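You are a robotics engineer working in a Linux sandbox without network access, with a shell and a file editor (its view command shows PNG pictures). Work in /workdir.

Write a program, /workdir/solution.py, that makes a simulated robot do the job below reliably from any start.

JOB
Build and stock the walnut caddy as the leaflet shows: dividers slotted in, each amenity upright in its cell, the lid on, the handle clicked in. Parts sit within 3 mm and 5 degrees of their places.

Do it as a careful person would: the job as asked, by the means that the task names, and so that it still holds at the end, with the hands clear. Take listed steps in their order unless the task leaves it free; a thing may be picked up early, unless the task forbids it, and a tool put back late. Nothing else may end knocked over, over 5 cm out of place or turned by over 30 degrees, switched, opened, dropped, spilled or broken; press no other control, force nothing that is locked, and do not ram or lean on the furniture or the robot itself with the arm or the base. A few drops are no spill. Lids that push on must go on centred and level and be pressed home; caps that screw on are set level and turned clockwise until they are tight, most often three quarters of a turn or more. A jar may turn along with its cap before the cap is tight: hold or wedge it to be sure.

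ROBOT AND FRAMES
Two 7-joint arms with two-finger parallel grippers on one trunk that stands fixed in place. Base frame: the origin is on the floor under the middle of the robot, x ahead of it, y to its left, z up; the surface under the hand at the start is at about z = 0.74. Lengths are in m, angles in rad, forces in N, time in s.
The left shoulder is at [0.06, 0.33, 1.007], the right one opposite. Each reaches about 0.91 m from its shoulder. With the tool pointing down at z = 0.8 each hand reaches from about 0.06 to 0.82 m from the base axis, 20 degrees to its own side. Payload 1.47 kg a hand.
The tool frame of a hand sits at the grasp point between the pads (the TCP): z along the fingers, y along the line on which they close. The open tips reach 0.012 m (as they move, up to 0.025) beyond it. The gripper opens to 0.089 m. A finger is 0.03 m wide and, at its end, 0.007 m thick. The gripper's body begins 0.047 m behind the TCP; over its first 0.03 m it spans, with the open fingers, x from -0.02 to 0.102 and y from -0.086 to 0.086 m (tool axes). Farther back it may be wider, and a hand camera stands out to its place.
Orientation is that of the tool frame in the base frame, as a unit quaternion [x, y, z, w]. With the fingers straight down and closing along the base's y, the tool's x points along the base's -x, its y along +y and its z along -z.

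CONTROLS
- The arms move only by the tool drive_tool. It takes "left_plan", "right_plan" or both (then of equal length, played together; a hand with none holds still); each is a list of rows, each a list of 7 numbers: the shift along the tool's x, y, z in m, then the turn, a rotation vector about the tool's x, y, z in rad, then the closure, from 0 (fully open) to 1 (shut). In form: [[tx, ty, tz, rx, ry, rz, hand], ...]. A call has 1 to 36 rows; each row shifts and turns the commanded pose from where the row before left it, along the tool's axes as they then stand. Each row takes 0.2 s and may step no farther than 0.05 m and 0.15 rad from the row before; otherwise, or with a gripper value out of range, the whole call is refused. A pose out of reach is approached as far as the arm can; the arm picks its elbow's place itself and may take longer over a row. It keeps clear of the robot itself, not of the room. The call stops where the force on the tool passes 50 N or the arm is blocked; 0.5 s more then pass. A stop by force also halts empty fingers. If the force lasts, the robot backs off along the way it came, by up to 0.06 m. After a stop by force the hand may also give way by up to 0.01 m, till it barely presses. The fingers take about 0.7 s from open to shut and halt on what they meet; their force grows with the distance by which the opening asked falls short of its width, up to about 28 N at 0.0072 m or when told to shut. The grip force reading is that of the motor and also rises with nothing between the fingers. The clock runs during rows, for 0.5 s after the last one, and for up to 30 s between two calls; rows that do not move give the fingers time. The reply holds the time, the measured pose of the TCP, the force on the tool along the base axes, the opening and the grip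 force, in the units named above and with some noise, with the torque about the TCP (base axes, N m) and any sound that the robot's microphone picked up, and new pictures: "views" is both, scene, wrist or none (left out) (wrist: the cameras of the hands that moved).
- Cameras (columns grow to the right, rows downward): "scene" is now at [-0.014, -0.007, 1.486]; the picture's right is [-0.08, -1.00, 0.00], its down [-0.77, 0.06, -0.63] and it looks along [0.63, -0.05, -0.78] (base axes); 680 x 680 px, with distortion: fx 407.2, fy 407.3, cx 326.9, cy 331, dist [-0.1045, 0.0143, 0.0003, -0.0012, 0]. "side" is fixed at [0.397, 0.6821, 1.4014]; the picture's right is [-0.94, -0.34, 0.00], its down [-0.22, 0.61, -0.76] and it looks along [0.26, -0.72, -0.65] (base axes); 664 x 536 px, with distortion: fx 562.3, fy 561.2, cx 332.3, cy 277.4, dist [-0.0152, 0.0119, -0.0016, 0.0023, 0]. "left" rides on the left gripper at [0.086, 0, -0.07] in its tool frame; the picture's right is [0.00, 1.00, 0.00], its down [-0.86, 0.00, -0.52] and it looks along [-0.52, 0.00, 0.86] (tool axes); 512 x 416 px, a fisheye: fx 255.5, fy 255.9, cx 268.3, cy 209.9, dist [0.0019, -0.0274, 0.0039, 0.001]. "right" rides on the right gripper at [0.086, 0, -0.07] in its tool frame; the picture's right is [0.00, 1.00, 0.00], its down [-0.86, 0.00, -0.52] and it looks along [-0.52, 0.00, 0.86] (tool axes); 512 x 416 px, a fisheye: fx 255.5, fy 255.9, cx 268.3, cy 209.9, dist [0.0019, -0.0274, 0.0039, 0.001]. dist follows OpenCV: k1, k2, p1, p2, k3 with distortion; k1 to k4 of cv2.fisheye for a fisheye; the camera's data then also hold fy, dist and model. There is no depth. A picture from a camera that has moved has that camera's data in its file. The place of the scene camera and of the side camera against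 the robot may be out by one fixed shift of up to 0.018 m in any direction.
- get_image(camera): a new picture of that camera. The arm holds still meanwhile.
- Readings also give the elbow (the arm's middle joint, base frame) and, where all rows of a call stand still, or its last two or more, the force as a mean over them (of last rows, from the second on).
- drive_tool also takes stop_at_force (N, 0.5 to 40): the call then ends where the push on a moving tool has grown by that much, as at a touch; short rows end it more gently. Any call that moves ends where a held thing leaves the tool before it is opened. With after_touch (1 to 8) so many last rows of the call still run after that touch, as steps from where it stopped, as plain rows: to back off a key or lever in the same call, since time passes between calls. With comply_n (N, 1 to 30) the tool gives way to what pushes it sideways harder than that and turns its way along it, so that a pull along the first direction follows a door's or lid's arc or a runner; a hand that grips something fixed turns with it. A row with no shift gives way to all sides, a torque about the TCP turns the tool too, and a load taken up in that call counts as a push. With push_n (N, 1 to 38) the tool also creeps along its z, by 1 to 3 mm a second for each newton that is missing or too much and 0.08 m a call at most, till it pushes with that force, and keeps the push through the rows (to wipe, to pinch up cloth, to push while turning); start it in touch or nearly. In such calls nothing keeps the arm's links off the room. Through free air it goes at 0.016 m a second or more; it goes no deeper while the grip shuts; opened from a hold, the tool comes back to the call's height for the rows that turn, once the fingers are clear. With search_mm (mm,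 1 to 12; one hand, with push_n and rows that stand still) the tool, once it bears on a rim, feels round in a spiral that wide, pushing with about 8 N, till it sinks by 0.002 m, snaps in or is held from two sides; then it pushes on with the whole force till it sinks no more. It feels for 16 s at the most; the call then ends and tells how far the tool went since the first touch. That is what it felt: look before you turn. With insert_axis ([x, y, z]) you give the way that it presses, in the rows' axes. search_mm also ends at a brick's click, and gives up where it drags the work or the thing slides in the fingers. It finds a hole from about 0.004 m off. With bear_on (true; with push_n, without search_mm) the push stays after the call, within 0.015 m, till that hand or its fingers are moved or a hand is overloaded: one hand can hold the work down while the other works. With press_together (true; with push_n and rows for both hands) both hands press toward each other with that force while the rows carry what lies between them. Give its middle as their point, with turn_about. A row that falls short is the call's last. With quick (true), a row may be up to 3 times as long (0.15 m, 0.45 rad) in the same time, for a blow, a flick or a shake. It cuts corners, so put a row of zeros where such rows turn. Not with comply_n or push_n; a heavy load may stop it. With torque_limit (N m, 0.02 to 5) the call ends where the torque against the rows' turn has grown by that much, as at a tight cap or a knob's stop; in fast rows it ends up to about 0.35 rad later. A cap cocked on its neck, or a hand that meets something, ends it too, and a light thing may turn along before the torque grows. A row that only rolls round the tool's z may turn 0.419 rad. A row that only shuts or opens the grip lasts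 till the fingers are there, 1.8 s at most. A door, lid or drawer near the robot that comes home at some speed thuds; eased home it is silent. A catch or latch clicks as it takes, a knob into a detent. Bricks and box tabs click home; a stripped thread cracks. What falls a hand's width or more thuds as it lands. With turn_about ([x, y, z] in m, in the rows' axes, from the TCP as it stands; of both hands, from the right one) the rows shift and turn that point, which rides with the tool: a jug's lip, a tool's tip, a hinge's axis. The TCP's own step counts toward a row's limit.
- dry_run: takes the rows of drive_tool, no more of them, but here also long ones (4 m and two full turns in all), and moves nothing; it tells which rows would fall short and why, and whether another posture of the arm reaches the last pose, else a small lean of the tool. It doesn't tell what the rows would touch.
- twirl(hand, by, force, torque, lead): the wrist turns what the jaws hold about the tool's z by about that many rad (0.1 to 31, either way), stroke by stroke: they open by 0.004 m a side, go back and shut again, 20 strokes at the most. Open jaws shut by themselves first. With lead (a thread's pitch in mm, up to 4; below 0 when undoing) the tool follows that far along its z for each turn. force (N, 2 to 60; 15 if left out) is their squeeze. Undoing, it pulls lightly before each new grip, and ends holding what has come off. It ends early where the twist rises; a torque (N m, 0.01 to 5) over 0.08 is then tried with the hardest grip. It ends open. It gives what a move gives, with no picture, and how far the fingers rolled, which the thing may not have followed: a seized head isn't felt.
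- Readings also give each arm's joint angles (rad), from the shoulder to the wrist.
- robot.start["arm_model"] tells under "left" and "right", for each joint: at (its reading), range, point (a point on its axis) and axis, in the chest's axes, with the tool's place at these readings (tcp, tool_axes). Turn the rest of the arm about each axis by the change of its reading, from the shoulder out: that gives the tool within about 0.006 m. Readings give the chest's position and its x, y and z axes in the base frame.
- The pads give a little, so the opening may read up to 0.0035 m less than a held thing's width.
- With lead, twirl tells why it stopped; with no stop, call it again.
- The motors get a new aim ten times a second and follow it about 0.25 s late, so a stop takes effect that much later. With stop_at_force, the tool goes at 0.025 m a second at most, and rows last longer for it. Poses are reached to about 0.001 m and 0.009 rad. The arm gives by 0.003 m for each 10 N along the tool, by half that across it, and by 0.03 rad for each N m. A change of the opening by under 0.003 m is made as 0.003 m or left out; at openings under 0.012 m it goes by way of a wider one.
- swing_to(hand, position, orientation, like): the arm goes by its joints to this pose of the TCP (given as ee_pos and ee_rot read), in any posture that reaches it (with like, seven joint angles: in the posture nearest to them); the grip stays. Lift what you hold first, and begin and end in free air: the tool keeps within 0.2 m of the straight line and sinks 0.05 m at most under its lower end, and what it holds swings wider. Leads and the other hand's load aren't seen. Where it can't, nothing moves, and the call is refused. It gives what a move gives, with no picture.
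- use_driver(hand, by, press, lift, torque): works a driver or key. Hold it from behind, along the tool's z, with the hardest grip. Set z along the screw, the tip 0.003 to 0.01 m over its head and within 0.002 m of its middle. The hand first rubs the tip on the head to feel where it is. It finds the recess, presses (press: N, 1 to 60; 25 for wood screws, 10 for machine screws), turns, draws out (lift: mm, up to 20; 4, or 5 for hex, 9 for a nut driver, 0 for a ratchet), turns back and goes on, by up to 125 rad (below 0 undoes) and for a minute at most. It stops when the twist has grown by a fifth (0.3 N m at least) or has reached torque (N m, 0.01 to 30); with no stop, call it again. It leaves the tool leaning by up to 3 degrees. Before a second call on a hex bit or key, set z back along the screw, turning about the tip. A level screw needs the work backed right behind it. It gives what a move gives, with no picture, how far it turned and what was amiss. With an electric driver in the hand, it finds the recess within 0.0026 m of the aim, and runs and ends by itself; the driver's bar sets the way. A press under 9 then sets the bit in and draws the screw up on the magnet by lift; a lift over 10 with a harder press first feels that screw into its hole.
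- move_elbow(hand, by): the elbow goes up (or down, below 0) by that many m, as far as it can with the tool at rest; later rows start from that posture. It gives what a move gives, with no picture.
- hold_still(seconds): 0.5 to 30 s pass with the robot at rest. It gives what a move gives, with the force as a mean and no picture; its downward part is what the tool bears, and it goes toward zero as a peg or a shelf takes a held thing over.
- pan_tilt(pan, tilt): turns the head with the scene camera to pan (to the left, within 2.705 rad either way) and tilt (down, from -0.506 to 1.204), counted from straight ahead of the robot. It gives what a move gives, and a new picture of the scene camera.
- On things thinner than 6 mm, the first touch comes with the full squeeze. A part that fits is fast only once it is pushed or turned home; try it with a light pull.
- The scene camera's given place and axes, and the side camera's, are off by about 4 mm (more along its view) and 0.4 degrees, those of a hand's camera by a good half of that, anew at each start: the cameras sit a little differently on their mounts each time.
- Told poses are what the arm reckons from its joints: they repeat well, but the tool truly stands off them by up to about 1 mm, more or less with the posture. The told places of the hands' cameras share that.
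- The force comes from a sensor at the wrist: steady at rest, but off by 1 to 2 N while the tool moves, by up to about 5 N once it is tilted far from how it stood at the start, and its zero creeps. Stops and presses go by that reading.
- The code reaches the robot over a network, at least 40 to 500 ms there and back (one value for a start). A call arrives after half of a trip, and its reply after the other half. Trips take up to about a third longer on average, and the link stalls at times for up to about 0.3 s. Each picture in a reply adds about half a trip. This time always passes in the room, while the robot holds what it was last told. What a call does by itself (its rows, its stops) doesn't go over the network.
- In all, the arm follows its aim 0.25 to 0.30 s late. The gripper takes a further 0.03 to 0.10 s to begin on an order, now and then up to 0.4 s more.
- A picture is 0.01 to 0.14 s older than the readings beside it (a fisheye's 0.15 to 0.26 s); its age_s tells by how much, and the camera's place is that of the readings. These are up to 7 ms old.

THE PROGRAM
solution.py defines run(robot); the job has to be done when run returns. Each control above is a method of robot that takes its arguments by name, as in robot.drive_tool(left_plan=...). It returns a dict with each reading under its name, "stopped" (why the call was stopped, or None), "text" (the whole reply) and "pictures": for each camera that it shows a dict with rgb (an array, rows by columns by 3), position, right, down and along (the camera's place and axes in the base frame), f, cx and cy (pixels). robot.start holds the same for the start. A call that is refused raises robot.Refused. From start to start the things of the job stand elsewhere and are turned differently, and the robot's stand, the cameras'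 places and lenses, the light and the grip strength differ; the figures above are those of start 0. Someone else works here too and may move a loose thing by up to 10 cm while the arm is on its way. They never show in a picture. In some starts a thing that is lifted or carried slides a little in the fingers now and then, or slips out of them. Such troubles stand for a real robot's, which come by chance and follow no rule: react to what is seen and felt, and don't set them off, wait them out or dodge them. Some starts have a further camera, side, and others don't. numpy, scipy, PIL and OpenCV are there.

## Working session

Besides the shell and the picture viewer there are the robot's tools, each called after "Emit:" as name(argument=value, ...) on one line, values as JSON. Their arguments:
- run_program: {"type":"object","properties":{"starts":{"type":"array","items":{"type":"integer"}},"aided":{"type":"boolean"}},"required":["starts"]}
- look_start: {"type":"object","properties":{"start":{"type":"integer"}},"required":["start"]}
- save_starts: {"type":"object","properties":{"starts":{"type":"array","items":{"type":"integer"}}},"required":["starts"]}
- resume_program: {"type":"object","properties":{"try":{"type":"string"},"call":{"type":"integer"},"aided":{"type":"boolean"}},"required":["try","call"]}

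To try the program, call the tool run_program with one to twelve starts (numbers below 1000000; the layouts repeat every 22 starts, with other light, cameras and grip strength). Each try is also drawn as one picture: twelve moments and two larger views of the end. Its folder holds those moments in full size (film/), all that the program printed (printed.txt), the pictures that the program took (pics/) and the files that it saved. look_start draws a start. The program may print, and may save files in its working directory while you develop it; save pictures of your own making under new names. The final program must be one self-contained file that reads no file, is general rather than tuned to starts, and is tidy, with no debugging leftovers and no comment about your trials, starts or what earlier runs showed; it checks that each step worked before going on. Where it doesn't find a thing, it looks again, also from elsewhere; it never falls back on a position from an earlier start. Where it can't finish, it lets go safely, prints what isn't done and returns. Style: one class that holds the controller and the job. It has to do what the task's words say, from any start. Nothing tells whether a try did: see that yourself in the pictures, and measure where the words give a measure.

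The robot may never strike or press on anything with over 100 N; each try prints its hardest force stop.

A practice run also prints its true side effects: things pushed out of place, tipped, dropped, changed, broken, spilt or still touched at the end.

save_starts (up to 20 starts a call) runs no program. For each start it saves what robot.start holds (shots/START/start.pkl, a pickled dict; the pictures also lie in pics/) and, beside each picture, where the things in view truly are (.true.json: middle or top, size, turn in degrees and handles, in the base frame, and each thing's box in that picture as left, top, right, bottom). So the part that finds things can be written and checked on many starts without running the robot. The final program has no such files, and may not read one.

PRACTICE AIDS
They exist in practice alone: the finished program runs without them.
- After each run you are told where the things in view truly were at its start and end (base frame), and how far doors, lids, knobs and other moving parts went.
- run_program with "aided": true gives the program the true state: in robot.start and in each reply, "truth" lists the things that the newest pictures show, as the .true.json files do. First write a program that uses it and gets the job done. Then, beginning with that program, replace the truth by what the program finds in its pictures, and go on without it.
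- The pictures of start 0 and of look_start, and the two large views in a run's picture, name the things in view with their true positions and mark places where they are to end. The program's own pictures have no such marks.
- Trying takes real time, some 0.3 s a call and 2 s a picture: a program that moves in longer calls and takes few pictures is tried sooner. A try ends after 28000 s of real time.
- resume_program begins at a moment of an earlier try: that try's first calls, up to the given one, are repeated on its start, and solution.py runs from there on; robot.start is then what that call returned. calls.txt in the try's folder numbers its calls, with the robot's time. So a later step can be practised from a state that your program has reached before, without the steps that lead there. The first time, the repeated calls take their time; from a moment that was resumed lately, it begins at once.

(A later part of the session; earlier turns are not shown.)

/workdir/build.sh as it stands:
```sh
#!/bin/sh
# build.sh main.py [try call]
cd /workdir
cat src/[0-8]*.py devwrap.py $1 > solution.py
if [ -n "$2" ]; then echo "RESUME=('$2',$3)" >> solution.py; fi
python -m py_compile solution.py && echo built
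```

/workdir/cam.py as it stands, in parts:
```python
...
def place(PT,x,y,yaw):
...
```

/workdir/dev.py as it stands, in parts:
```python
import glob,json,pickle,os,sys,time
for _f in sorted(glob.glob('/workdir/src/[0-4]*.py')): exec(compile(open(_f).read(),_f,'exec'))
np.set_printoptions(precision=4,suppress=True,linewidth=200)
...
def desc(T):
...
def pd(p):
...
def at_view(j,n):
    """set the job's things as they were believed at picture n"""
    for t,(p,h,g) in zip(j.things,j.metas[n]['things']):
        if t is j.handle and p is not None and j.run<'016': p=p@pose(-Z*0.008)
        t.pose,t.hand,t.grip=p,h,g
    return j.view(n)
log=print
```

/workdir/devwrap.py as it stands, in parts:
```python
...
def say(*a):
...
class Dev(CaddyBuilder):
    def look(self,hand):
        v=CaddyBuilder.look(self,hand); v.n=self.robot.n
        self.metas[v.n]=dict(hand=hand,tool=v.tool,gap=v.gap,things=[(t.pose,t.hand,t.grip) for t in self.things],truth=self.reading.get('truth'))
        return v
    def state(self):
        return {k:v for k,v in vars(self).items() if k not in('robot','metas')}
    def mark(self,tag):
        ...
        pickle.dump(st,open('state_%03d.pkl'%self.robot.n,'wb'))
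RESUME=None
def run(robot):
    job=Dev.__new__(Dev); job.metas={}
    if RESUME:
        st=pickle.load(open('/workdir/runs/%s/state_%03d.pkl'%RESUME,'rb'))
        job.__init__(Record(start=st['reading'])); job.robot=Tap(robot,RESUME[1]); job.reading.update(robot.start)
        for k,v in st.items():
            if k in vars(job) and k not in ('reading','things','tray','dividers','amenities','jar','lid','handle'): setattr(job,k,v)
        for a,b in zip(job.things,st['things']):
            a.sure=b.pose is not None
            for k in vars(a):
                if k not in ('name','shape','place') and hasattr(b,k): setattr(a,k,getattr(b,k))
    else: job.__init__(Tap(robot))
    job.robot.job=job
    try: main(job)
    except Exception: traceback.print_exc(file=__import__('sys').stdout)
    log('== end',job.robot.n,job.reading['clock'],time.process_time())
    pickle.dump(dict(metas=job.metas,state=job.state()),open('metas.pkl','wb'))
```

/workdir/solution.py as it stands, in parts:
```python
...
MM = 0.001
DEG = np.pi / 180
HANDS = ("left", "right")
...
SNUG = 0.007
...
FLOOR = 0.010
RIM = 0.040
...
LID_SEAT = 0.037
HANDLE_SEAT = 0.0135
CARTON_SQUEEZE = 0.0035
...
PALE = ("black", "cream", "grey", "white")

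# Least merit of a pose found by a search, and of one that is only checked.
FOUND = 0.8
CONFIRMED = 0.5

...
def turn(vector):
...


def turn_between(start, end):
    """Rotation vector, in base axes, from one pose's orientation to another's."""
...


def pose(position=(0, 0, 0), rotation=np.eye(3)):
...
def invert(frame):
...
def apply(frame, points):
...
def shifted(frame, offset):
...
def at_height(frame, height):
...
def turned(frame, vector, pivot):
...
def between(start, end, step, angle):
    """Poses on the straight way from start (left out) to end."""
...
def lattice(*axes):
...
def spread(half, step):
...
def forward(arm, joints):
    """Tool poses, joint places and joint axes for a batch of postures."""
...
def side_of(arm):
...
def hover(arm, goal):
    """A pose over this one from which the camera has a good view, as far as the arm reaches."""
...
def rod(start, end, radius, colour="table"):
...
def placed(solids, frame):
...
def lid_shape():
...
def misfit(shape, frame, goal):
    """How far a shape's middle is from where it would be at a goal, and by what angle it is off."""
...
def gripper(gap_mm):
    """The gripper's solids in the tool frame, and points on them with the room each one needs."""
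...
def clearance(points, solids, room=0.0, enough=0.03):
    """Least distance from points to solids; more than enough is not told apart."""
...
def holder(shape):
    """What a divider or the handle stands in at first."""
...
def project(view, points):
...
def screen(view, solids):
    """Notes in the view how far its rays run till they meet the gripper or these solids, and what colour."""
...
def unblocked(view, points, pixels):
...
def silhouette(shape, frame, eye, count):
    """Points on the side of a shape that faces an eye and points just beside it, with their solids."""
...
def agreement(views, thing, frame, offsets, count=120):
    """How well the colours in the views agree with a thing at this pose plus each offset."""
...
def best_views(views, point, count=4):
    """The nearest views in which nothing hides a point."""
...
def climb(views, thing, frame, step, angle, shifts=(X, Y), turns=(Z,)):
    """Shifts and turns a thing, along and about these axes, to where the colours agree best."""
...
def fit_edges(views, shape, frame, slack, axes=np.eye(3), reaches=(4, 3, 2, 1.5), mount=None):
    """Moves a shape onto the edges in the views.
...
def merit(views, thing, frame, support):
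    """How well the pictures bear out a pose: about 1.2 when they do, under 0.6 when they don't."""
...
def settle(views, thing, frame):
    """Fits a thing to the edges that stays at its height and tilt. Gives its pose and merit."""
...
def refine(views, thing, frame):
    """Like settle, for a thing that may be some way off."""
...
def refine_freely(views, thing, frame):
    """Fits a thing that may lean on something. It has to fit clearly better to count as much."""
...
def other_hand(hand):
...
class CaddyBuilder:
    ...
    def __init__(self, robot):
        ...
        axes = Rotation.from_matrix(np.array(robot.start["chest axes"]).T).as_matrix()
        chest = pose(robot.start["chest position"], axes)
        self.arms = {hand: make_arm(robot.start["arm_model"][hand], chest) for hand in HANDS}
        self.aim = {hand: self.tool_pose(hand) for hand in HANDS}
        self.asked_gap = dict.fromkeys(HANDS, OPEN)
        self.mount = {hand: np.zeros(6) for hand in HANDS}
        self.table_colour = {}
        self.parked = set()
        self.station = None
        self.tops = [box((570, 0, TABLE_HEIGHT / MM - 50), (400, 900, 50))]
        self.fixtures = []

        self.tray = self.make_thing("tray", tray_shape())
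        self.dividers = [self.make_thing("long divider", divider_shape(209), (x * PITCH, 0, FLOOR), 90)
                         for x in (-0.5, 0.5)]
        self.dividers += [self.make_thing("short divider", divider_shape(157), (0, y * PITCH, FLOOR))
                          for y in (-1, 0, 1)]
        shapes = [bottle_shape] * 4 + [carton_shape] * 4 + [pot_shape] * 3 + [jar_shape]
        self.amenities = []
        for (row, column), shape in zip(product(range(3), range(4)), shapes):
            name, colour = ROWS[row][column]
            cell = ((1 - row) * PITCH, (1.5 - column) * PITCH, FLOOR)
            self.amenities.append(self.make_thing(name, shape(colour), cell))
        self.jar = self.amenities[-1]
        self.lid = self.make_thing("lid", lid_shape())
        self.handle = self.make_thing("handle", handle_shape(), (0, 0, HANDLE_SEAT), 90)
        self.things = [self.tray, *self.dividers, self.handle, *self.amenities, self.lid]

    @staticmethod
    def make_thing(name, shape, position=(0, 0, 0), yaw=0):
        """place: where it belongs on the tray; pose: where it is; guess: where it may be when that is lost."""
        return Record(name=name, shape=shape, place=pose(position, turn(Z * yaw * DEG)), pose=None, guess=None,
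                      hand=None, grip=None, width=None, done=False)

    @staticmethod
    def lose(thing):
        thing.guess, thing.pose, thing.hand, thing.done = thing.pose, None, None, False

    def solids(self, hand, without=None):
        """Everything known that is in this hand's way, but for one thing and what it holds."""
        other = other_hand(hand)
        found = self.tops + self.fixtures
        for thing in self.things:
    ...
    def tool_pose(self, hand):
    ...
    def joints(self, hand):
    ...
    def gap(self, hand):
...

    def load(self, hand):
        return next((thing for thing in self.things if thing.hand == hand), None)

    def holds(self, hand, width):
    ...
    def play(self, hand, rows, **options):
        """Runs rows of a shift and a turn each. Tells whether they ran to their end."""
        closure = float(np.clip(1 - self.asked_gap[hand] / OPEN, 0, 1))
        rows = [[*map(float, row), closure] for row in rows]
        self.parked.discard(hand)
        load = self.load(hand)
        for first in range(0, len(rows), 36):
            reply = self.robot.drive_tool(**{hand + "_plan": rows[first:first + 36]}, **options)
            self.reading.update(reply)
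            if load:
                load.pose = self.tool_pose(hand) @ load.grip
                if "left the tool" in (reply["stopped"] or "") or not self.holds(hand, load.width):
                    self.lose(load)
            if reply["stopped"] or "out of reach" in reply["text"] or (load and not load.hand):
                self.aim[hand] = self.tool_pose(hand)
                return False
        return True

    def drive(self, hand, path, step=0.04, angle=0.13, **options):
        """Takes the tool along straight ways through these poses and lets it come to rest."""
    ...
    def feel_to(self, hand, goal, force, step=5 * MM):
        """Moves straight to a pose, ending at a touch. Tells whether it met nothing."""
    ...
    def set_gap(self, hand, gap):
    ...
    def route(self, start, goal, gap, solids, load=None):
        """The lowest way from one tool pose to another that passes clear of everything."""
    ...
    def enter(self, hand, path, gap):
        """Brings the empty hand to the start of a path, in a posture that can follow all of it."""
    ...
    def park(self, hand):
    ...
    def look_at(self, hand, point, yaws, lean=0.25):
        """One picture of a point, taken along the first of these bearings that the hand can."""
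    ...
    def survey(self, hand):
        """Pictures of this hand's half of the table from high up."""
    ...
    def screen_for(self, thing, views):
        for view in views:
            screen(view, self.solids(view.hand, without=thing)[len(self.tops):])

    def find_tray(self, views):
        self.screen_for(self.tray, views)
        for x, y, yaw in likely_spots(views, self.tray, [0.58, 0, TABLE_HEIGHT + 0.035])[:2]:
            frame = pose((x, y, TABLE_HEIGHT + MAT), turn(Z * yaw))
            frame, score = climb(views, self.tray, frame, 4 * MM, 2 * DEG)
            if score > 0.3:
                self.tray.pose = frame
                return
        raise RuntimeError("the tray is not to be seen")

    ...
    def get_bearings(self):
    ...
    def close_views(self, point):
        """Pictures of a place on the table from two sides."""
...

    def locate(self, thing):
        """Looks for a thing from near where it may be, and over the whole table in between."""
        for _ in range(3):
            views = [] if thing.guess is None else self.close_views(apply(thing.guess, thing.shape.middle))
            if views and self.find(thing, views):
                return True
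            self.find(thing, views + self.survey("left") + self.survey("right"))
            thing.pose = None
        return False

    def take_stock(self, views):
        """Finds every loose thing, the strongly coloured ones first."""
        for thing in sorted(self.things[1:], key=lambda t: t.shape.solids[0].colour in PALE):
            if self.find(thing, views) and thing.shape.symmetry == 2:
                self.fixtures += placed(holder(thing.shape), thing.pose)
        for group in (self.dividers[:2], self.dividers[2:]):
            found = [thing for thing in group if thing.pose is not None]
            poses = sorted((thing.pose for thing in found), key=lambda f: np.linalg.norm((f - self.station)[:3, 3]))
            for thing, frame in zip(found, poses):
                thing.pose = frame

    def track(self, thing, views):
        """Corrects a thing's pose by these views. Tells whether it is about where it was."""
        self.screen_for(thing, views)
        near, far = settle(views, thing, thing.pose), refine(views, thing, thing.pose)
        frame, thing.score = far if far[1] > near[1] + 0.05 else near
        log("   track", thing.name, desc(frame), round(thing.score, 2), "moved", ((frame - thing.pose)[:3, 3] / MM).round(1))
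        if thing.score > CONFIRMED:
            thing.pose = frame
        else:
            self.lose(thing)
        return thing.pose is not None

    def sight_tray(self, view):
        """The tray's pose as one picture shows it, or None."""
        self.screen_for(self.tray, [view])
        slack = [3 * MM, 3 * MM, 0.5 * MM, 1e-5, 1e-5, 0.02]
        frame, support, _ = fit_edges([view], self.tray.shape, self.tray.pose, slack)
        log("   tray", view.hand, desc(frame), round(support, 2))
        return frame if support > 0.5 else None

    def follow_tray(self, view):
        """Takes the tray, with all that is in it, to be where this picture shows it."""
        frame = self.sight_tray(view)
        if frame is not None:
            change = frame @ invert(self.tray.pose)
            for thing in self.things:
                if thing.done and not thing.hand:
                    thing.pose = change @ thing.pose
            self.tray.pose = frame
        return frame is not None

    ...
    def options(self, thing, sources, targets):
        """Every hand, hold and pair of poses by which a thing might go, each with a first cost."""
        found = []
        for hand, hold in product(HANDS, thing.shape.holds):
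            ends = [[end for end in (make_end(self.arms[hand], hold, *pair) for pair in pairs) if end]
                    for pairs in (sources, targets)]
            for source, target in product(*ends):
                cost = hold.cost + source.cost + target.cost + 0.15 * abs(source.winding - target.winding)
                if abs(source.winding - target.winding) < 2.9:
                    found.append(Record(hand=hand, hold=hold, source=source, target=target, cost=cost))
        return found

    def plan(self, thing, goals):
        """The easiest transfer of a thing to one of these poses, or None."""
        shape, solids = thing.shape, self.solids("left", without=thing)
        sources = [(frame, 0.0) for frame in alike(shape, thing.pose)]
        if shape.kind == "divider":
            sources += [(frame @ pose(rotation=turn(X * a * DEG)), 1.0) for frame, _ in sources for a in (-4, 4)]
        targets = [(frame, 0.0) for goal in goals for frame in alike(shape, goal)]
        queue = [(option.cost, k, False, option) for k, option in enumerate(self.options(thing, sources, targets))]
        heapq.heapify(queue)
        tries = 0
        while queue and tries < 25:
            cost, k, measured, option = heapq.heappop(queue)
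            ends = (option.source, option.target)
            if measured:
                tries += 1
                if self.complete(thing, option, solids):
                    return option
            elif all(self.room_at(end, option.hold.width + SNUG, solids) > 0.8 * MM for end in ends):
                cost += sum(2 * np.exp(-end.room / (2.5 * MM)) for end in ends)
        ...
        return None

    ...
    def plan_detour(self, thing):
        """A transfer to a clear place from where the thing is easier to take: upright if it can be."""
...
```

View /workdir/v/a.png

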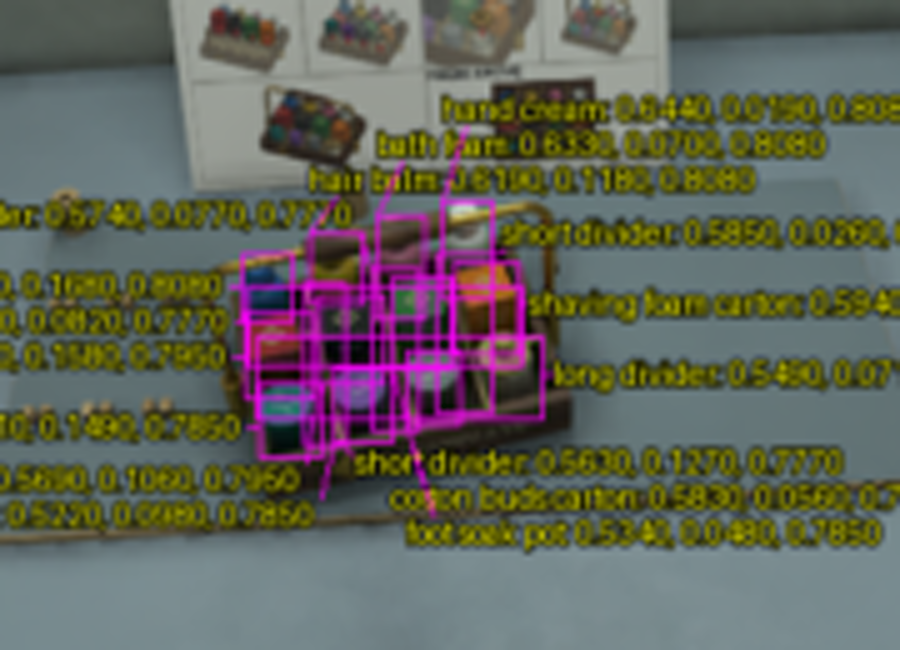

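```bash
cd /workdir && cat > ed.py <<'EOF'
import re
def sub(f,a,b):
    f='/workdir/'+(f if '.' in f else 'src/'+f+'.py'); s=open(f).read(); assert s.count(a)==1,(f,a,s.count(a)); open(f,'w').write(s.replace(a,b))
def fn(f,name,new):
    """replace the function or method called name by new text (may be empty)"""
    f='/workdir/src/'+f+'.py'; s=open(f).read()
    m=re.search(r'^( *)(@\w+.*\n *)?def '+name+r'\(.*\n(?:(?:\1 +.*)?\n)*',s,re.M); assert m,(f,name)
    old=m.group(0); tail=old[len(old.rstrip('\n')):]
    open(f,'w').write(s[:m.start()]+(new.strip('\n')+tail if new.strip() else '')+s[m.end():])
EOF
python - <<'EOF'
from ed import *
sub('03_const','''# Least merit of a pose found by a search, and of one that is only checked.
FOUND = 0.8
CONFIRMED = 0.5''','''# Least merit of a pose: found by a search, found by the last search, and only checked.
FOUND = 0.8
LIKELY = 0.62
CONFIRMED = 0.5

TRIES = 12''')
fn('50_class','make_thing','''
    @staticmethod
    def make_thing(name, shape, position=(0, 0, 0), yaw=0):
        """place: where it belongs on the tray; pose: where it was last; sure: that it is still there."""
        return Record(name=name, shape=shape, place=pose(position, turn(Z * yaw * DEG)), pose=None, sure=False,
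                      hand=None, grip=None, width=None, done=False, tries=0)
''')
fn('50_class','lose','''
    def lose(self, thing):
        """Gives up a thing's pose. It stays an obstacle, set down where it was, until it is found."""
        if thing.hand:
            thing.pose = at_height(thing.pose, min(thing.pose[2, 3], self.station[2, 3] + RIM))
        thing.sure, thing.hand, thing.done = False, None, False
''')
fn('50_class','solids','''
    def solids(self, hand, without=None, doubtful=True):
        """Everything known that is in this hand's way, but for one thing and what it holds."""
        other = other_hand(hand)
        found = self.tops + self.fixtures
        for thing in self.things:
            if thing is not without and thing.pose is not None and thing.hand != hand and (thing.sure or doubtful):
                found += placed(thing.shape.solids, thing.pose)
        if self.load(other):
            links = forward(self.arms[other], self.joints(other))[1][0] / MM
            found += placed(gripper(round(self.gap(other) / MM)).solids, self.tool_pose(other))
            found += [rod(links[3], links[5], 90), rod(links[5], links[6], 90)]
        return found
''')
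sub('50_class','''    def load(self, hand):''','''    def torque(self, hand):
        return np.array(self.reading[hand + "_ft_torque"])

    def load(self, hand):''')
sub('50_class','''            self.reading.update(reply)
            if load:''','''            self.reading.update(reply)
            self.snaps += "snap" in reply["text"]
            if load:''')
sub('50_class','''        self.station = None
''','''        self.snaps = 0
        self.station = None
''')
sub('50_class','''*self.amenities, self.lid]
''','''*self.amenities, self.lid]
        self.steps = [*self.dividers, *self.amenities[:8], self.jar, *self.amenities[8:11], self.lid, self.handle]
''')
sub('55_look','self.solids(view.hand, without=thing)[len','self.solids(view.hand, thing, False)[len')
sub('55_look','''                self.tray.pose = frame
                return
''','''                self.tray.pose, self.tray.sure = frame, True
                return
''')
fn('55_look','find','''
    def find(self, thing, views, guess=None):
        """Searches for a thing in these views. Gives its likeliest pose and that pose's merit."""
        self.screen_for(thing, views)
        shape, others = thing.shape, self.solids(views[0].hand, thing, False)
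        trials = self.trials(thing, views) + ([] if guess is None else [guess])
        trials = [(best_views(views, apply(frame, shape.middle)), thing, frame) for frame in trials]
        fits = [refine(*trial) for trial in trials]
        if max([score for _, score in fits], default=0) < 1.15:
            fits += [refine_freely(*trial) for trial in trials[:2]]
        fits = [fit for fit in fits if clearance(apply(fit[0], shape.cloud), others) > -5 * MM
                and clearance(apply(fit[0], [shape.middle]), others) > 2 * MM]
        frame, score = max(fits, key=lambda fit: fit[1], default=(guess, 0))
        log("   find", thing.name, len(views), desc(frame), round(score, 2))
        return frame, score
''')
fn('55_look','locate','''
    def locate(self, thing):
        """Looks for a thing from near where it may be, and over the whole table in between."""
        guess = thing.pose
        for enough in (FOUND, FOUND, LIKELY):
            views = [] if guess is None else self.close_views(apply(guess, thing.shape.middle))
            if views:
                frame, score = self.find(thing, views, guess)
                if score > (CONFIRMED if misfit(thing.shape, frame, self.goal(thing))[0] < 6 * MM else enough):
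                    thing.pose, thing.sure = frame, True
                    return
            guess, _ = self.find(thing, views + self.survey("left") + self.survey("right"), guess)
''')
fn('55_look','take_stock','''
    def take_stock(self, views):
        """Finds every loose thing, the strongly coloured ones first."""
        for thing in sorted(self.things[1:], key=lambda t: t.shape.solids[0].colour in PALE):
            thing.pose, score = self.find(thing, views)
            thing.sure = score > FOUND
            if thing.sure and thing.shape.symmetry == 2:
                self.fixtures += placed(holder(thing.shape), thing.pose)
        for group in (self.dividers[:2], self.dividers[2:]):
            found = [thing for thing in group if thing.sure]
            poses = sorted((thing.pose for thing in found), key=lambda f: np.linalg.norm((f - self.station)[:3, 3]))
            for thing, frame in zip(found, poses):
                thing.pose = frame
''')
fn('55_look','track','''
    def track(self, thing, views):
        """Corrects a thing's pose by these views. Tells whether it is about where it was."""
        self.screen_for(thing, views)
        near, far = settle(views, thing, thing.pose), refine(views, thing, thing.pose)
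        frame, score = far if far[1] > near[1] + 0.05 else near
        log("   track", thing.name, desc(frame), round(score, 2), "moved", ((frame - thing.pose)[:3, 3] / MM).round(1))
        if score > CONFIRMED:
            thing.pose = frame
        else:
            self.lose(thing)
        return thing.sure

    def review(self, view):
        """Gives up the loose things that this picture should show and doesn't. Tells whether all are there."""
        missing = False
        for thing in self.steps:
            if thing.sure and not thing.done and not thing.hand and thing.shape.symmetry > 2 \\
                    and np.linalg.norm((thing.pose - view.frame)[:3, 3]) < 0.35:
                self.screen_for(thing, [view])
                points = silhouette(thing.shape, thing.pose, view.frame[:3, 3], 120)[0][0]
                offsets = lattice(*[spread(4 * MM, 4 * MM)] * 2, [0])
                if unblocked(view, points, project(view, points)).mean() > 0.7 \\
                        and agreement([view], thing, thing.pose, offsets).max() < 0.1:
                    log("   missing", thing.name, agreement([view], thing, thing.pose, offsets).max())
                    self.lose(thing)
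                    missing = True
        return not missing
''')
fn('55_look','follow_tray','''
    def aligned(self, views):
        """Shifts each view's camera so that the tray is seen where it is taken to be."""
        for view in views:
            seen = self.sight_tray(view)
            if seen is not None:
                view.frame = self.tray.pose @ invert(seen) @ view.frame
        return views

    def move_tray(self, frame):
        change = frame @ invert(self.tray.pose)
        for thing in self.things:
            if thing.done and not thing.hand:
                thing.pose = change @ thing.pose
        self.tray.pose = frame

    def follow_tray(self, view):
        """Takes the tray, with all that is in it, to be where this picture shows it."""
        frame = self.sight_tray(view)
        self.tray.sure = frame is not None
        if self.tray.sure:
            self.move_tray(frame)
        return self.tray.sure

    def locate_tray(self):
        """Searches round about for a tray that isn't where it was."""
        views = self.survey("left") + self.survey("right")
        for view in views:
            screen(view, [])
        start = at_height(self.tray.pose, self.station[2, 3])
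        offsets = lattice(*[spread(0.105, 0.007)] * 2, [0])
        trials = [turned(start, Z * a * DEG, start[:3, 3]) for a in spread(30, 6)]
        scores = np.array([agreement(views, self.tray, trial, offsets) for trial in trials])
        trial, offset = np.unravel_index(scores.argmax(), scores.shape)
        self.move_tray(climb(views, self.tray, shifted(trials[trial], offsets[offset]), 3 * MM, 2 * DEG)[0])
        self.screen_for(self.tray, views)
        slack = [0.01, 0.01, MM, 1e-5, 1e-5, 0.05]
        frame, support, _ = fit_edges(views, self.tray.shape, self.tray.pose, slack, reaches=(7, 5, 4, 3, 2, 1.5))
        log("   locate tray", desc(frame), support)
        if support < 0.4:
            raise RuntimeError("the tray is not to be seen")
        self.move_tray(frame)
        self.tray.sure = True
''')
# ---- planning
sub('60_plan','''    def plan(self, thing, goals):
        """The easiest transfer of a thing to one of these poses, or None."""
        shape, solids = thing.shape, self.solids("left", without=thing)
''','''    def plan(self, thing, goals):
        """The easiest transfer of a thing to one of these poses, or None."""
        shape, solids = thing.shape, self.solids("left", without=thing)
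        margin = np.interp(thing.tries, [4, 8], [0.8, -1.5]) * MM
''')
sub('60_plan','> 0.8 * MM for end','> margin for end')
sub('60_plan','Record(hand=hand, hold=hold, source=source, target=target, cost=cost))','Record(thing=thing, hand=hand, hold=hold, source=source, target=target,\n                                        cost=cost, direct=False))')
EOF
cat > src/65_carry.py <<'EOF'

    # ------------------------------------------------------------ picking and putting down

    def pick(self, plan):
        """Takes hold of a thing after a last look at it. Tells whether the hand has it."""
        thing, hand, hold, before = plan.thing, plan.hand, plan.hold, plan.thing.pose
        if not self.enter(hand, plan.path, plan.gap):
            return False
        view = self.look(hand)
        if not self.track(thing, [view]) or not self.review(view):
            return False
        goal = thing.pose @ invert(before) @ plan.source.tool
        if np.linalg.norm((goal - plan.source.tool)[:3, 3]) > 5 * MM:
            return False
        if self.feel_to(hand, shifted(goal, Z * 0.03), 6) and self.feel_to(hand, goal, 6):
            self.set_gap(hand, hold.width - CARTON_SQUEEZE if thing.shape.kind == "carton" else 0)
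            log("   grip", self.gap(hand), self.reading[hand + "_finger_force"], self.force(hand))
            if self.holds(hand, hold.width):
                miss = (invert(self.tool_pose(hand)) @ goal)[:3, 3]
                thing.hand, thing.width = hand, hold.width
                thing.grip = shifted(invert(hold.tool), miss * [1, 0, 1])
                return True
            self.set_gap(hand, plan.gap)
        self.drive(hand, [plan.path[0]], step=0.015)
        self.lose(thing)
        return False

    def carry(self, thing, goal):
        """Takes a held thing up and over to just above a pose."""
        hand, end = thing.hand, goal @ invert(thing.grip)
        way = self.route(self.aim[hand], end, self.gap(hand), self.solids(hand), apply(thing.grip, thing.shape.cloud))
        return (way is not None and self.drive(hand, way[1:2], step=0.012)
                and self.drive(hand, way[2:3], step=0.025, angle=0.1))

    def sight_load(self, thing, views):
        """How a held thing sits between the pads in these views, where it may have slid or turned."""
        self.screen_for(thing, views)
        here = self.tool_pose(thing.hand)
        axes, start = here[:3, :3], here @ thing.grip
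        slack = [3 * MM, 0.8 * MM * len(views), 3 * MM, 0.01, 0.05, 0.01]
        if thing is self.handle:
            slack = [3 * MM] * 3 + [0.04, 0.02, 0.01]
        slid = climb(views, thing, start, 3 * MM, 4 * DEG, axes.T[::2], axes.T[1:2])[0]
        fits = [fit_edges(views, thing.shape, frame, slack, axes)[:2] for frame in (start, slid)]
        scores = [merit(views, thing, *fit) for fit in fits]
        frame = fits[int(scores[1] > scores[0] + 0.08)][0]
        change = invert(here) @ frame @ invert(thing.grip)
        log("   load", views[0].hand, len(views), "shift", ((apply(invert(here) @ frame, thing.shape.middle) - apply(thing.grip, thing.shape.middle)) / MM).round(1),
            "turn", (turn_between(np.eye(4), change) / DEG).round(1), np.round(scores, 2))
        return invert(here) @ frame

    def side_views(self, thing):
        """Pictures of a held thing from two sides, taken by the other hand."""
        hand = other_hand(thing.hand)
        point, side = apply(thing.pose, [0, 0, 0.01]), side_of(self.arms[hand])
        return [view for yaws in ([20, 30, 10, 45], [65, 55, 75, 85])
                for view in self.look_at(hand, point, -side * np.array(yaws) * DEG, lean=0.4)]

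    def check_grip(self, thing, view, closely):
        """Corrects how a thing sits in the hand, where that has changed or has to be known exactly."""
        if not closely:
            offset, angle = misfit(thing.shape, self.sight_load(thing, [view]), thing.grip)
            closely = offset > 3 * MM or angle > 4 * DEG
        views = self.aligned(self.side_views(thing)) if closely else []
        if views:
            thing.grip = self.sight_load(thing, views)

    def height_over(self, thing, target):
        return (apply(thing.pose, thing.shape.middle) - apply(target, thing.shape.middle))[2]

    def tool_for(self, thing, target, height):
        return shifted(target, Z * height) @ invert(thing.grip)

    def feel_in(self, thing, target, depth, spacing=0.0):
        """Lowers a held thing into an opening this deep; where it meets the rim, it tries round about."""
        hand = thing.hand
        around = [turn(Z * a * DEG) @ X * spacing for a in (0, 180, 60, 240, 120, 300)] if spacing else []
        for offset in [0 * X, *around]:
            trial = shifted(target, offset)
            if self.drive(hand, [self.tool_for(thing, trial, depth + 5 * MM)], step=0.012):
                self.feel_to(hand, self.tool_for(thing, trial, -3 * MM), 4, 2 * MM if spacing else 3 * MM)
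            if not thing.hand:
                return False
            log("   in", (offset / MM).round(1), ((thing.pose - target)[:3, 3] / MM).round(1))
            if self.height_over(thing, target) < 0.4 * depth:
                return True
        return False

    def press(self, hand, forces):
        """Pushes straight down ever harder, yielding sideways, until something snaps. Then it relaxes."""
        snaps, rest, axes = self.snaps, self.force(hand), self.aim[hand][:3, :3]
        for force in forces:
            aside = (self.force(hand) - rest) * [1, 1, 0] * 0.15 * MM
            rows = [[*(aside @ axes), 0, 0, 0]] + [[0] * 6] * 8
            if not self.play(hand, rows, push_n=force, insert_axis=(-axes[2]).tolist()) or self.snaps > snaps:
                break
        self.feel_to(hand, shifted(self.aim[hand], Z * 0.012), 2, MM)

    def press_lid(self, target):
        """Presses the lid home and draws it, with the jar, to the middle of their cell."""
        hand = self.lid.hand
        self.press(hand, (10, 20, 30, 38) if LIDTEST else (10,))
        if self.lid.hand and self.height_over(self.lid, target) > 1.5 * MM:
            self.press(hand, (18, 26, 35))
        if not self.lid.hand or self.height_over(self.lid, target) > 2.5 * MM:
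            return False
        middle = at_height(self.goal(self.lid), self.lid.pose[2, 3])
        self.feel_to(hand, shifted(self.aim[hand], (middle - self.lid.pose)[:3, 3]), 5, MM)
        return bool(self.lid.hand)

    def click_handle(self, snaps):
        """Pushes the handle down its sockets. Tells whether it snapped in and stands a light pull."""
        hand = self.handle.hand
        if self.snaps == snaps:
            self.press(hand, (10, 18, 26, 32, 38, 38))
        fast = not self.feel_to(hand, shifted(self.aim[hand], Z * 5 * MM), 3, MM)
        log("   click", self.snaps - snaps, fast)
        return fast and self.snaps > snaps and bool(self.handle.hand)

    def slot_in(self, thing, target):
        """Dips one end of a divider into its groove, then the other, and pushes it down."""
        hand, half = thing.hand, thing.shape.half[0]
        slope = 4.5 * MM / half
        for across, way in ((0, 1), (0, -1), (1, 1), (-1, -1), (1, -1), (-1, 1)):
            trial = target @ pose((-1.3 * MM * way, across * MM, 0), turn(Y * slope * way))
            clear = self.drive(hand, [self.tool_for(thing, trial, 0.039)], step=0.01, angle=0.03)
            rest = self.torque(hand)
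            if clear and self.feel_to(hand, self.tool_for(thing, trial, 0.030), 3, MM):
                self.feel_to(hand, shifted(self.aim[hand], target[:3, 0] * way * 2.6 * MM), 2, 0.5 * MM)
                corner = apply(self.aim[hand] @ thing.grip, X * half * way)
                level = shifted(turned(self.aim[hand], -target[:3, 1] * slope * way, corner), -Z * MM)
                for aside in (0, 1, 2, -1, -2):
                    swung = turned(level, Z * aside * 0.6 * MM / half, corner)
                    if not thing.hand or not self.feel_to(hand, swung, 5, MM if aside == 0 else 0.25 * MM):
                        break
                    tipping = way * (self.torque(hand) - rest) @ target[:3, 1]
                    log("   tipping", aside, round(tipping, 2))
                    if tipping < 0.12:
                        self.feel_to(hand, shifted(swung, -Z * 0.028), 12, 2 * MM)
                        break
            if not thing.hand:
                return False
            log("   slot", across, way, ((thing.pose - target)[:3, 3] / MM).round(1))
            if self.height_over(thing, target) < 0.02:
                return self.height_over(thing, target) < 2.5 * MM
        return False

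    def seat(self, thing, target):
        """Brings a held thing down to its place in the way that its kind needs. Tells whether it got there."""
        if thing.shape.kind == "divider":
            return self.slot_in(thing, target)
        if thing is self.handle:
            snaps = self.snaps
            return self.feel_in(thing, target, RIM - HANDLE_SEAT, 1.8 * MM) and self.click_handle(snaps)
        if thing is self.lid:
            return self.feel_in(thing, target, 7 * MM, 1.3 * MM) and self.press_lid(target)
        return self.feel_in(thing, target, RIM - FLOOR)

    def deliver(self, plan):
        """Takes a held thing to the plan's end. Tells whether it rests there."""
        thing, target = plan.thing, plan.target.frame
        for attempt in range(3):
            if not thing.hand or not self.carry(thing, target):
                return False
            view, tray = self.look(plan.hand), self.tray.pose
            if plan.direct and not self.follow_tray(view):
                return False
            target = self.tray.pose @ invert(tray) @ target
            self.check_grip(thing, view, attempt > 0 or thing.shape.symmetry == 2)
            if self.seat(thing, target) if plan.direct else self.feel_in(thing, target, 0.02):
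                return True
        return False

    def set_down(self, thing, frame):
        """Takes a held thing back to where it came from, or else lowers it until it rests."""
        if self.carry(thing, frame) and self.feel_in(thing, frame, 0.012, MM):
            return
        if thing.hand:
            self.feel_to(thing.hand, shifted(self.aim[thing.hand], -Z * 0.25), 4, 4 * MM)

    def let_go(self, hand):
        """Opens the fingers a little and draws them up clear of what they held."""
        thing = self.load(hand)
        if thing:
            if self.tool_pose(hand)[2, 3] > self.aim[hand][2, 3] + MM:
                self.drive(hand, [at_height(self.aim[hand], self.tool_pose(hand)[2, 3])])
            thing.hand = None
            self.set_gap(hand, max(thing.width + SNUG - 2 * MM, 0.014))
        self.drive(hand, [hover(self.arms[hand], self.aim[hand])], step=0.015)

    def transfer(self, plan):
        """Carries out a plan and looks where the thing then stands."""
        thing, hand = plan.thing, plan.hand
        log(" plan", thing.name, plan.direct, pd(plan))
        if not self.pick(plan):
            return
        source = self.tool_pose(hand) @ thing.grip
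        delivered = self.deliver(plan)
        if not delivered and thing.hand:
            self.set_down(thing, source)
        self.let_go(hand)
        if not delivered or not thing.sure:
            self.lose(thing)
            return
        thing.pose = shifted(thing.pose, -Z * self.height_over(thing, plan.target.frame))
        if plan.direct and thing is self.handle:
            thing.pose = self.goal(thing)
            return
        view = self.look(hand)
        if plan.direct:
            self.follow_tray(view)
        self.track(thing, [view])
EOF
cat > src/70_job.py <<'EOF'

    # ------------------------------------------------------------ the job

    def goal(self, thing):
        return self.tray.pose @ thing.place

    def is_home(self, thing):
        offset, angle = misfit(thing.shape, thing.pose, self.goal(thing))
        log("   misfit", thing.name, round(offset / MM, 1), round(angle / DEG, 1))
        return thing.sure and offset < np.interp(thing.tries, [2, 6], [2, 2.7]) * MM and angle < 3.5 * DEG

    def lid_is_on(self):
        return self.lid.pose is not None and \
            misfit(self.lid.shape, self.lid.pose, self.jar.pose @ pose(Z * LID_SEAT))[0] < 0.015

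    def in_the_way(self, thing, reach):
        """Loose things this near to where a thing is or belongs, the nearest first."""
        clouds = apply(thing.pose, thing.shape.cloud), apply(self.goal(thing), thing.shape.cloud)
        gaps = [(min(clearance(cloud, placed(other.shape.solids, other.pose), enough=reach) for cloud in clouds), k)
                for k, other in enumerate(self.steps) if other is not thing and other.sure and not other.done]
        return [self.steps[k] for gap, k in sorted(gaps) if gap < reach]

    def next_transfer(self, thing):
        """A transfer that brings a thing to its place, or nearer to that; None if there is none."""
        if thing is self.jar and self.lid_is_on():
            self.lid.done = False
            return self.plan_detour(self.lid)
        goal = self.jar.pose @ pose(Z * LID_SEAT) if thing is self.lid else self.goal(thing)
        blocking = [other for other in self.in_the_way(thing, 2 * MM)
                    if clearance(apply(goal, thing.shape.cloud), placed(other.shape.solids, other.pose)) < 2 * MM]
        plan = None if blocking else self.plan(thing, [goal])
        if plan:
            plan.direct = True
            return plan
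        movable = blocking or [thing] + self.in_the_way(thing, 0.06)
        return next(filter(None, map(self.plan_detour, movable)), None)

    def inspect(self):
        """Looks over the stocked tray from all round and notes what is off its place."""
        centre, views = self.tray.pose[:3, 3] + Z * 0.05, []
        for hand in HANDS:
            side = side_of(self.arms[hand])
            for yaws in ([0, 15, -15], [80, 65, 95]):
                views += self.look_at(hand, centre, side * np.array(yaws) * DEG, lean=0.3)
        if not any([self.follow_tray(view) for view in views]):
            return
        self.aligned(views)
        for thing in self.amenities + [self.lid]:
            if thing.done and not (thing is self.jar and self.lid.done):
                thing.done = self.track(thing, views) and self.is_home(thing)

    def complete_steps(self, things):
        """Brings these things to their places in their order, from wherever they are or get to."""
        while todo := [thing for thing in things if not thing.done]:
            thing = todo[0]
            if thing.tries >= TRIES:
                raise RuntimeError(f"the {thing.name} won't go to its place")
            if not self.tray.sure:
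                self.locate_tray()
            for other in self.steps:
                if not other.sure:
                    self.locate(other)
            if not thing.sure:
                raise RuntimeError(f"the {thing.name} is not to be found")
            thing.done = self.is_home(thing)
            if thing.done:
                if thing is self.lid:
                    self.jar.pose = thing.pose @ pose(-Z * LID_SEAT)
                self.mark(thing.name)
                continue
            thing.tries += 1
            plan = self.next_transfer(thing)
            if plan:
                self.transfer(plan)
            else:
                log(" NO PLAN", thing.name)
                self.lose(thing)

    def build(self):
        """Stocks the tray, lids the jar and clicks the handle in, with an inspection after each."""
        for things in (self.steps[:-2], self.steps[:-1], self.steps):
            while not all(thing.done for thing in things):
                self.complete_steps(things)
                self.inspect()
EOF
python - <<'EOF'
from ed import *
sub('50_class','self.lid = self.make_thing("lid", lid_shape())','self.lid = self.make_thing("lid", lid_shape(), self.jar.place[:3, 3] + Z * LID_SEAT)')
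sub('devwrap.py',"'jar','lid','handle')","'jar','lid','handle','steps')")
sub('devwrap.py','RESUME=None','RESUME=None\nLIDTEST=False')
sub('devwrap.py',"things=[(t.pose,t.hand,t.grip) for","things=[(t.pose,t.hand,t.grip,t.sure,t.done) for")
sub('devwrap.py',"if k not in('robot','metas')}","if k not in('robot','metas') and not callable(v)}")
sub('devwrap.py',"    except Exception: traceback","    except RuntimeError as e: say('GAVE UP',e)\n    except Exception: traceback")
sub('dev.py',"""    for t,(p,h,g) in zip(j.things,j.metas[n]['things']):
        if t is j.handle and p is not None and j.run<'016': p=p@pose(-Z*0.008)
        t.pose,t.hand,t.grip=p,h,g""","""    for t,s in zip(j.things,j.metas[n]['things']): t.pose,t.hand,t.grip,t.sure,t.done=s""")
EOF
cat > m4.py <<'EOF'
def main(j):
    global LIDTEST
    LIDTEST=True
    if not RESUME:
        views=j.get_bearings()
        log('tray',desc(j.tray.pose),j.mount)
        j.take_stock(views)
        j.mark('stock')
    j.build()
    for h in HANDS: j.park(h)
    print('done',[t.tries for t in j.steps])
EOF
./build.sh m4.py; python -m pyflakes solution.py 2>&1 | head
```

```text
built
python3.13: No module named pyflakes
```

Emit:
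run_program(starts=[23,39,35,36,30], aided=true)

```text
start 23: the program ran to its end; ended at 668 s after 292 calls; force stops 0; side effects: none; picture: runs/019_start23/film.png
truly, at the start (base frame, m): long divider middle [0.68, -0.065, 0.767], turned -90.0 degrees; long divider middle [0.718, -0.065, 0.767], turned -90.0 degrees; short divider middle [0.605, 0.245, 0.767], turned 0.0 degrees; short divider middle [0.605, 0.2, 0.767], turned 0.0 degrees; short divider middle [0.605, 0.155, 0.767], turned 0.0 degrees; mouth rinse middle [0.838, -0.398, 0.757], turned -91.0 degrees; hair balm middle [0.712, -0.206, 0.798], turned 144.0 degrees; bath foam middle [0.687, -0.48, 0.756], turned -4.0 degrees; hand cream middle [0.834, -0.314, 0.756], turned -87.0 degrees; sewing kit carton middle [0.569, -0.372, 0.785], turned -97.0 degrees; shoe sponge carton middle [0.65, -0.3, 0.785], turned -92.0 degrees; cotton buds carton middle [0.569, -0.3, 0.785], turned -87.0 degrees; shaving foam carton middle [0.609, -0.229, 0.785], turned -57.0 degrees; face scrub pot middle [0.46, -0.349, 0.775], turned 78.0 degrees; body butter pot middle [0.402, -0.412, 0.763], turned -134.0 degrees; foot soak pot middle [0.631, -0.393, 0.775], turned 68.0 degrees
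truly, at the end (base frame, m): long divider middle [0.532, -0.045, 0.777], turned -90.0 degrees; long divider middle [0.584, -0.045, 0.777], turned -90.0 degrees; short divider middle [0.557, 0.007, 0.777], turned 0.0 degrees; short divider middle [0.557, -0.044, 0.777], turned 0.0 degrees; short divider middle [0.558, -0.097, 0.777], turned 0.0 degrees; mouth rinse middle [0.61, 0.032, 0.808], turned 19.0 degrees; hair balm middle [0.611, -0.019, 0.808], turned 158.0 degrees; bath foam middle [0.611, -0.07, 0.808], turned 157.0 degrees; hand cream middle [0.834, -0.314, 0.756], turned -87.0 degrees; sewing kit carton middle [0.569, -0.372, 0.785], turned -97.0 degrees; shoe sponge carton middle [0.65, -0.3, 0.785], turned -92.0 degrees; cotton buds carton middle [0.569, -0.3, 0.785], turned -87.0 degrees; shaving foam carton middle [0.609, -0.229, 0.785], turned -57.0 degrees; face scrub pot middle [0.46, -0.349, 0.775], turned 78.0 degrees; body butter pot middle [0.402, -0.412, 0.763], turned -134.0 degrees; foot soak pot middle [0.631, -0.393, 0.775], turned 68.0 degrees
GAVE UP the hand cream won't go to its place

start 39: the program ran to its end; ended at 1193 s after 608 calls; force stops 0; side effects: none; picture: runs/019_start39/film.png
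truly, at the start (base frame, m): long divider middle [0.68, 0.035, 0.767], turned -90.0 degrees; long divider middle [0.718, 0.035, 0.767], turned -90.0 degrees; short divider middle [0.605, 0.345, 0.767], turned 0.0 degrees; short divider middle [0.605, 0.3, 0.767], turned 0.0 degrees; short divider middle [0.605, 0.255, 0.767], turned 0.0 degrees; mouth rinse middle [0.699, -0.276, 0.798], turned -86.0 degrees; hair balm middle [0.724, -0.135, 0.798], turned 71.0 degrees; bath foam middle [0.636, -0.298, 0.798], turned 118.0 degrees; hand cream middle [0.731, -0.2, 0.798], turned -65.0 degrees; sewing kit carton middle [0.569, -0.272, 0.785], turned -97.0 degrees; shoe sponge carton middle [0.823, -0.295, 0.758], turned -19.0 degrees; cotton buds carton middle [0.569, -0.2, 0.785], turned -87.0 degrees; shaving foam carton middle [0.65, -0.128, 0.785], turned -82.0 degrees; face scrub pot middle [0.499, -0.234, 0.775], turned -172.0 degrees; body butter pot middle [0.501, -0.36, 0.758], turned -178.0 degrees; foot soak pot middle [0.569, -0.128, 0.775], turned -90.0 degrees
truly, at the end (base frame, m): long divider middle [0.532, 0.055, 0.777], turned -90.0 degrees; long divider middle [0.584, 0.056, 0.777], turned -90.0 degrees; short divider middle [0.558, 0.107, 0.777], turned 0.0 degrees; short divider middle [0.558, 0.055, 0.777], turned 0.0 degrees; short divider middle [0.558, 0.003, 0.777], turned 0.0 degrees; mouth rinse middle [0.609, 0.134, 0.808], turned -56.0 degrees; hair balm middle [0.611, 0.081, 0.808], turned 101.0 degrees; bath foam middle [0.61, 0.03, 0.808], turned 147.0 degrees; hand cream middle [0.611, -0.023, 0.808], turned -49.0 degrees; sewing kit carton middle [0.558, 0.133, 0.795], turned 0.0 degrees; shoe sponge carton middle [0.56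, 0.082, 0.795], turned 180.0 degrees; cotton buds carton middle [0.558, 0.029, 0.795], turned -90.0 degrees; shaving foam carton middle [0.558, -0.022, 0.795], turned -90.0 degrees; face scrub pot middle [0.507, 0.134, 0.785], turned -143.0 degrees; body butter pot middle [0.508, 0.082, 0.785], turned -123.0 degrees; foot soak pot middle [0.505, 0.029, 0.785], turned -75.0 degrees
GAVE UP the lid is not to be found

start 35: the program ran to its end; ended at 1154 s after 518 calls; force stops 0; side effects: none; picture: runs/019_start35/film.png
truly, at the start (base frame, m): long divider middle [0.68, 0.035, 0.767], turned -90.0 degrees; long divider middle [0.718, 0.035, 0.767], turned -90.0 degrees; short divider middle [0.605, 0.345, 0.767], turned 0.0 degrees; short divider middle [0.605, 0.3, 0.767], turned 0.0 degrees; short divider middle [0.605, 0.255, 0.767], turned 0.0 degrees; mouth rinse middle [0.704, -0.36, 0.756], turned 1.0 degrees; hair balm middle [0.731, -0.128, 0.798], turned -95.0 degrees; bath foam middle [0.629, -0.357, 0.756], turned -4.0 degrees; hand cream middle [0.752, -0.214, 0.798], turned 108.0 degrees; sewing kit carton middle [0.575, -0.256, 0.785], turned -68.0 degrees; shoe sponge carton middle [0.652, -0.236, 0.785], turned 150.0 degrees; cotton buds carton middle [0.569, -0.2, 0.785], turned -87.0 degrees; shaving foam carton middle [0.65, -0.128, 0.785], turned -82.0 degrees; face scrub pot middle [0.552, -0.35, 0.758], turned -176.0 degrees; body butter pot middle [0.4, -0.247, 0.763], turned 120.0 degrees; foot soak pot middle [0.569, -0.128, 0.775], turned -90.0 degrees
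truly, at the end (base frame, m): long divider middle [0.532, 0.055, 0.777], turned -90.0 degrees; long divider middle [0.584, 0.055, 0.777], turned -90.0 degrees; short divider middle [0.558, 0.107, 0.777], turned 0.0 degrees; short divider middle [0.558, 0.055, 0.777], turned 0.0 degrees; short divider middle [0.558, 0.003, 0.777], turned 0.0 degrees; mouth rinse middle [0.611, 0.132, 0.808], turned 7.0 degrees; hair balm middle [0.611, 0.081, 0.808], turned -65.0 degrees; bath foam middle [0.611, 0.03, 0.808], turned 174.0 degrees; hand cream middle [0.611, -0.022, 0.808], turned 123.0 degrees; sewing kit carton middle [0.559, 0.133, 0.795], turned 0.0 degrees; shoe sponge carton middle [0.559, 0.082, 0.795], turned -180.0 degrees; cotton buds carton middle [0.558, 0.029, 0.795], turned -90.0 degrees; shaving foam carton middle [0.558, -0.022, 0.795], turned -90.0 degrees; face scrub pot middle [0.508, 0.132, 0.785], turned 173.0 degrees; body butter pot middle [0.507, 0.08, 0.785], turned 150.0 degrees; foot soak pot middle [0.506, 0.029, 0.785], turned -76.0 degrees
done [1, 1, 1, 1, 2, 1, 1, 1, 1, 1, 1, 1, 1, 1, 5, 1, 2, 1, 1]

start 36: the program ran to its end; ended at 459 s after 175 calls; force stops 0; side effects: none; picture: runs/019_start36/film.png
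truly, at the start (base frame, m): long divider middle [0.73, 0.135, 0.767], turned -90.0 degrees; long divider middle [0.768, 0.135, 0.767], turned -90.0 degrees; short divider middle [0.655, 0.445, 0.767], turned 0.0 degrees; short divider middle [0.655, 0.4, 0.767], turned 0.0 degrees; short divider middle [0.655, 0.355, 0.767], turned 0.0 degrees; mouth rinse middle [0.744, -0.277, 0.756], turned -3.0 degrees; hair balm middle [0.781, -0.028, 0.798], turned -95.0 degrees; bath foam middle [0.686, -0.262, 0.756], turned -177.0 degrees; hand cream middle [0.872, -0.124, 0.757], turned 92.0 degrees; sewing kit carton middle [0.619, -0.172, 0.785], turned -97.0 degrees; shoe sponge carton middle [0.687, -0.117, 0.785], turned -159.0 degrees; cotton buds carton middle [0.619, -0.1, 0.785], turned -87.0 degrees; shaving foam carton middle [0.698, -0.017, 0.785], turned -71.0 degrees; face scrub pot middle [0.443, -0.114, 0.763], turned 12.0 degrees; body butter pot middle [0.518, -0.192, 0.775], turned 10.0 degrees; foot soak pot middle [0.619, -0.028, 0.775], turned -90.0 degrees
truly, at the end (base frame, m): long divider middle [0.582, 0.155, 0.777], turned -90.0 degrees; long divider middle [0.634, 0.155, 0.777], turned -90.0 degrees; short divider middle [0.608, 0.207, 0.777], turned 0.0 degrees; short divider middle [0.608, 0.156, 0.777], turned 0.0 degrees; short divider middle [0.608, 0.104, 0.777], turned 0.0 degrees; mouth rinse middle [0.744, -0.277, 0.756], turned -3.0 degrees; hair balm middle [0.781, -0.028, 0.798], turned -95.0 degrees; bath foam middle [0.686, -0.262, 0.756], turned -177.0 degrees; hand cream middle [0.872, -0.124, 0.757], turned 92.0 degrees; sewing kit carton middle [0.619, -0.172, 0.785], turned -97.0 degrees; shoe sponge carton middle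 [0.687, -0.117, 0.785], turned -159.0 degrees; cotton buds carton middle [0.619, -0.1, 0.785], turned -87.0 degrees; shaving foam carton middle [0.698, -0.017, 0.785], turned -71.0 degrees; face scrub pot middle [0.443, -0.114, 0.763], turned 12.0 degrees; body butter pot middle [0.518, -0.192, 0.775], turned 10.0 degrees; foot soak pot middle [0.619, -0.028, 0.775], turned -90.0 degrees
GAVE UP the mouth rinse won't go to its place

start 30: the program ran to its end; ended at 437 s after 192 calls; force stops 0; side effects: none; picture: runs/019_start30/film.png
truly, at the start (base frame, m): long divider middle [0.68, -0.015, 0.767], turned -90.0 degrees; long divider middle [0.718, -0.015, 0.767], turned -90.0 degrees; short divider middle [0.605, 0.295, 0.767], turned 0.0 degrees; short divider middle [0.605, 0.25, 0.767], turned 0.0 degrees; short divider middle [0.605, 0.205, 0.767], turned 0.0 degrees; mouth rinse middle [0.712, -0.349, 0.798], turned -33.0 degrees; hair balm middle [0.724, -0.201, 0.798], turned -136.0 degrees; bath foam middle [0.625, -0.308, 0.798], turned -109.0 degrees; hand cream middle [0.833, -0.28, 0.757], turned -89.0 degrees; sewing kit carton middle [0.569, -0.322, 0.785], turned -97.0 degrees; shoe sponge carton middle [0.656, -0.241, 0.785], turned -119.0 degrees; cotton buds carton middle [0.569, -0.25, 0.785], turned -87.0 degrees; shaving foam carton middle [0.645, -0.166, 0.785], turned 158.0 degrees; face scrub pot middle [0.487, -0.252, 0.775], turned 13.0 degrees; body butter pot middle [0.39, -0.213, 0.763], turned 168.0 degrees; foot soak pot middle [0.569, -0.178, 0.775], turned -90.0 degrees
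truly, at the end (base frame, m): long divider middle [0.665, -0.015, 0.763], turned -90.0 degrees; long divider middle [0.718, -0.015, 0.767], turned -90.0 degrees; short divider middle [0.605, 0.295, 0.767], turned 0.0 degrees; short divider middle [0.605, 0.25, 0.767], turned 0.0 degrees; short divider middle [0.605, 0.205, 0.767], turned 0.0 degrees; mouth rinse middle [0.712, -0.349, 0.798], turned -33.0 degrees; hair balm middle [0.724, -0.201, 0.798], turned -136.0 degrees; bath foam middle [0.625, -0.308, 0.798], turned -109.0 degrees; hand cream middle [0.833, -0.28, 0.757], turned -89.0 degrees; sewing kit carton middle [0.569, -0.322, 0.785], turned -97.0 degrees; shoe sponge carton middle [0.656, -0.241, 0.785], turned -119.0 degrees; cotton buds carton middle [0.569, -0.25, 0.785], turned -87.0 degrees; shaving foam carton middle [0.645, -0.166, 0.785], turned 158.0 degrees; face scrub pot middle [0.487, -0.252, 0.775], turned 13.0 degrees; body butter pot middle [0.39, -0.213, 0.763], turned 168.0 degrees; foot soak pot middle [0.569, -0.178, 0.775], turned -90.0 degrees
GAVE UP the long divider won't go to its place
```

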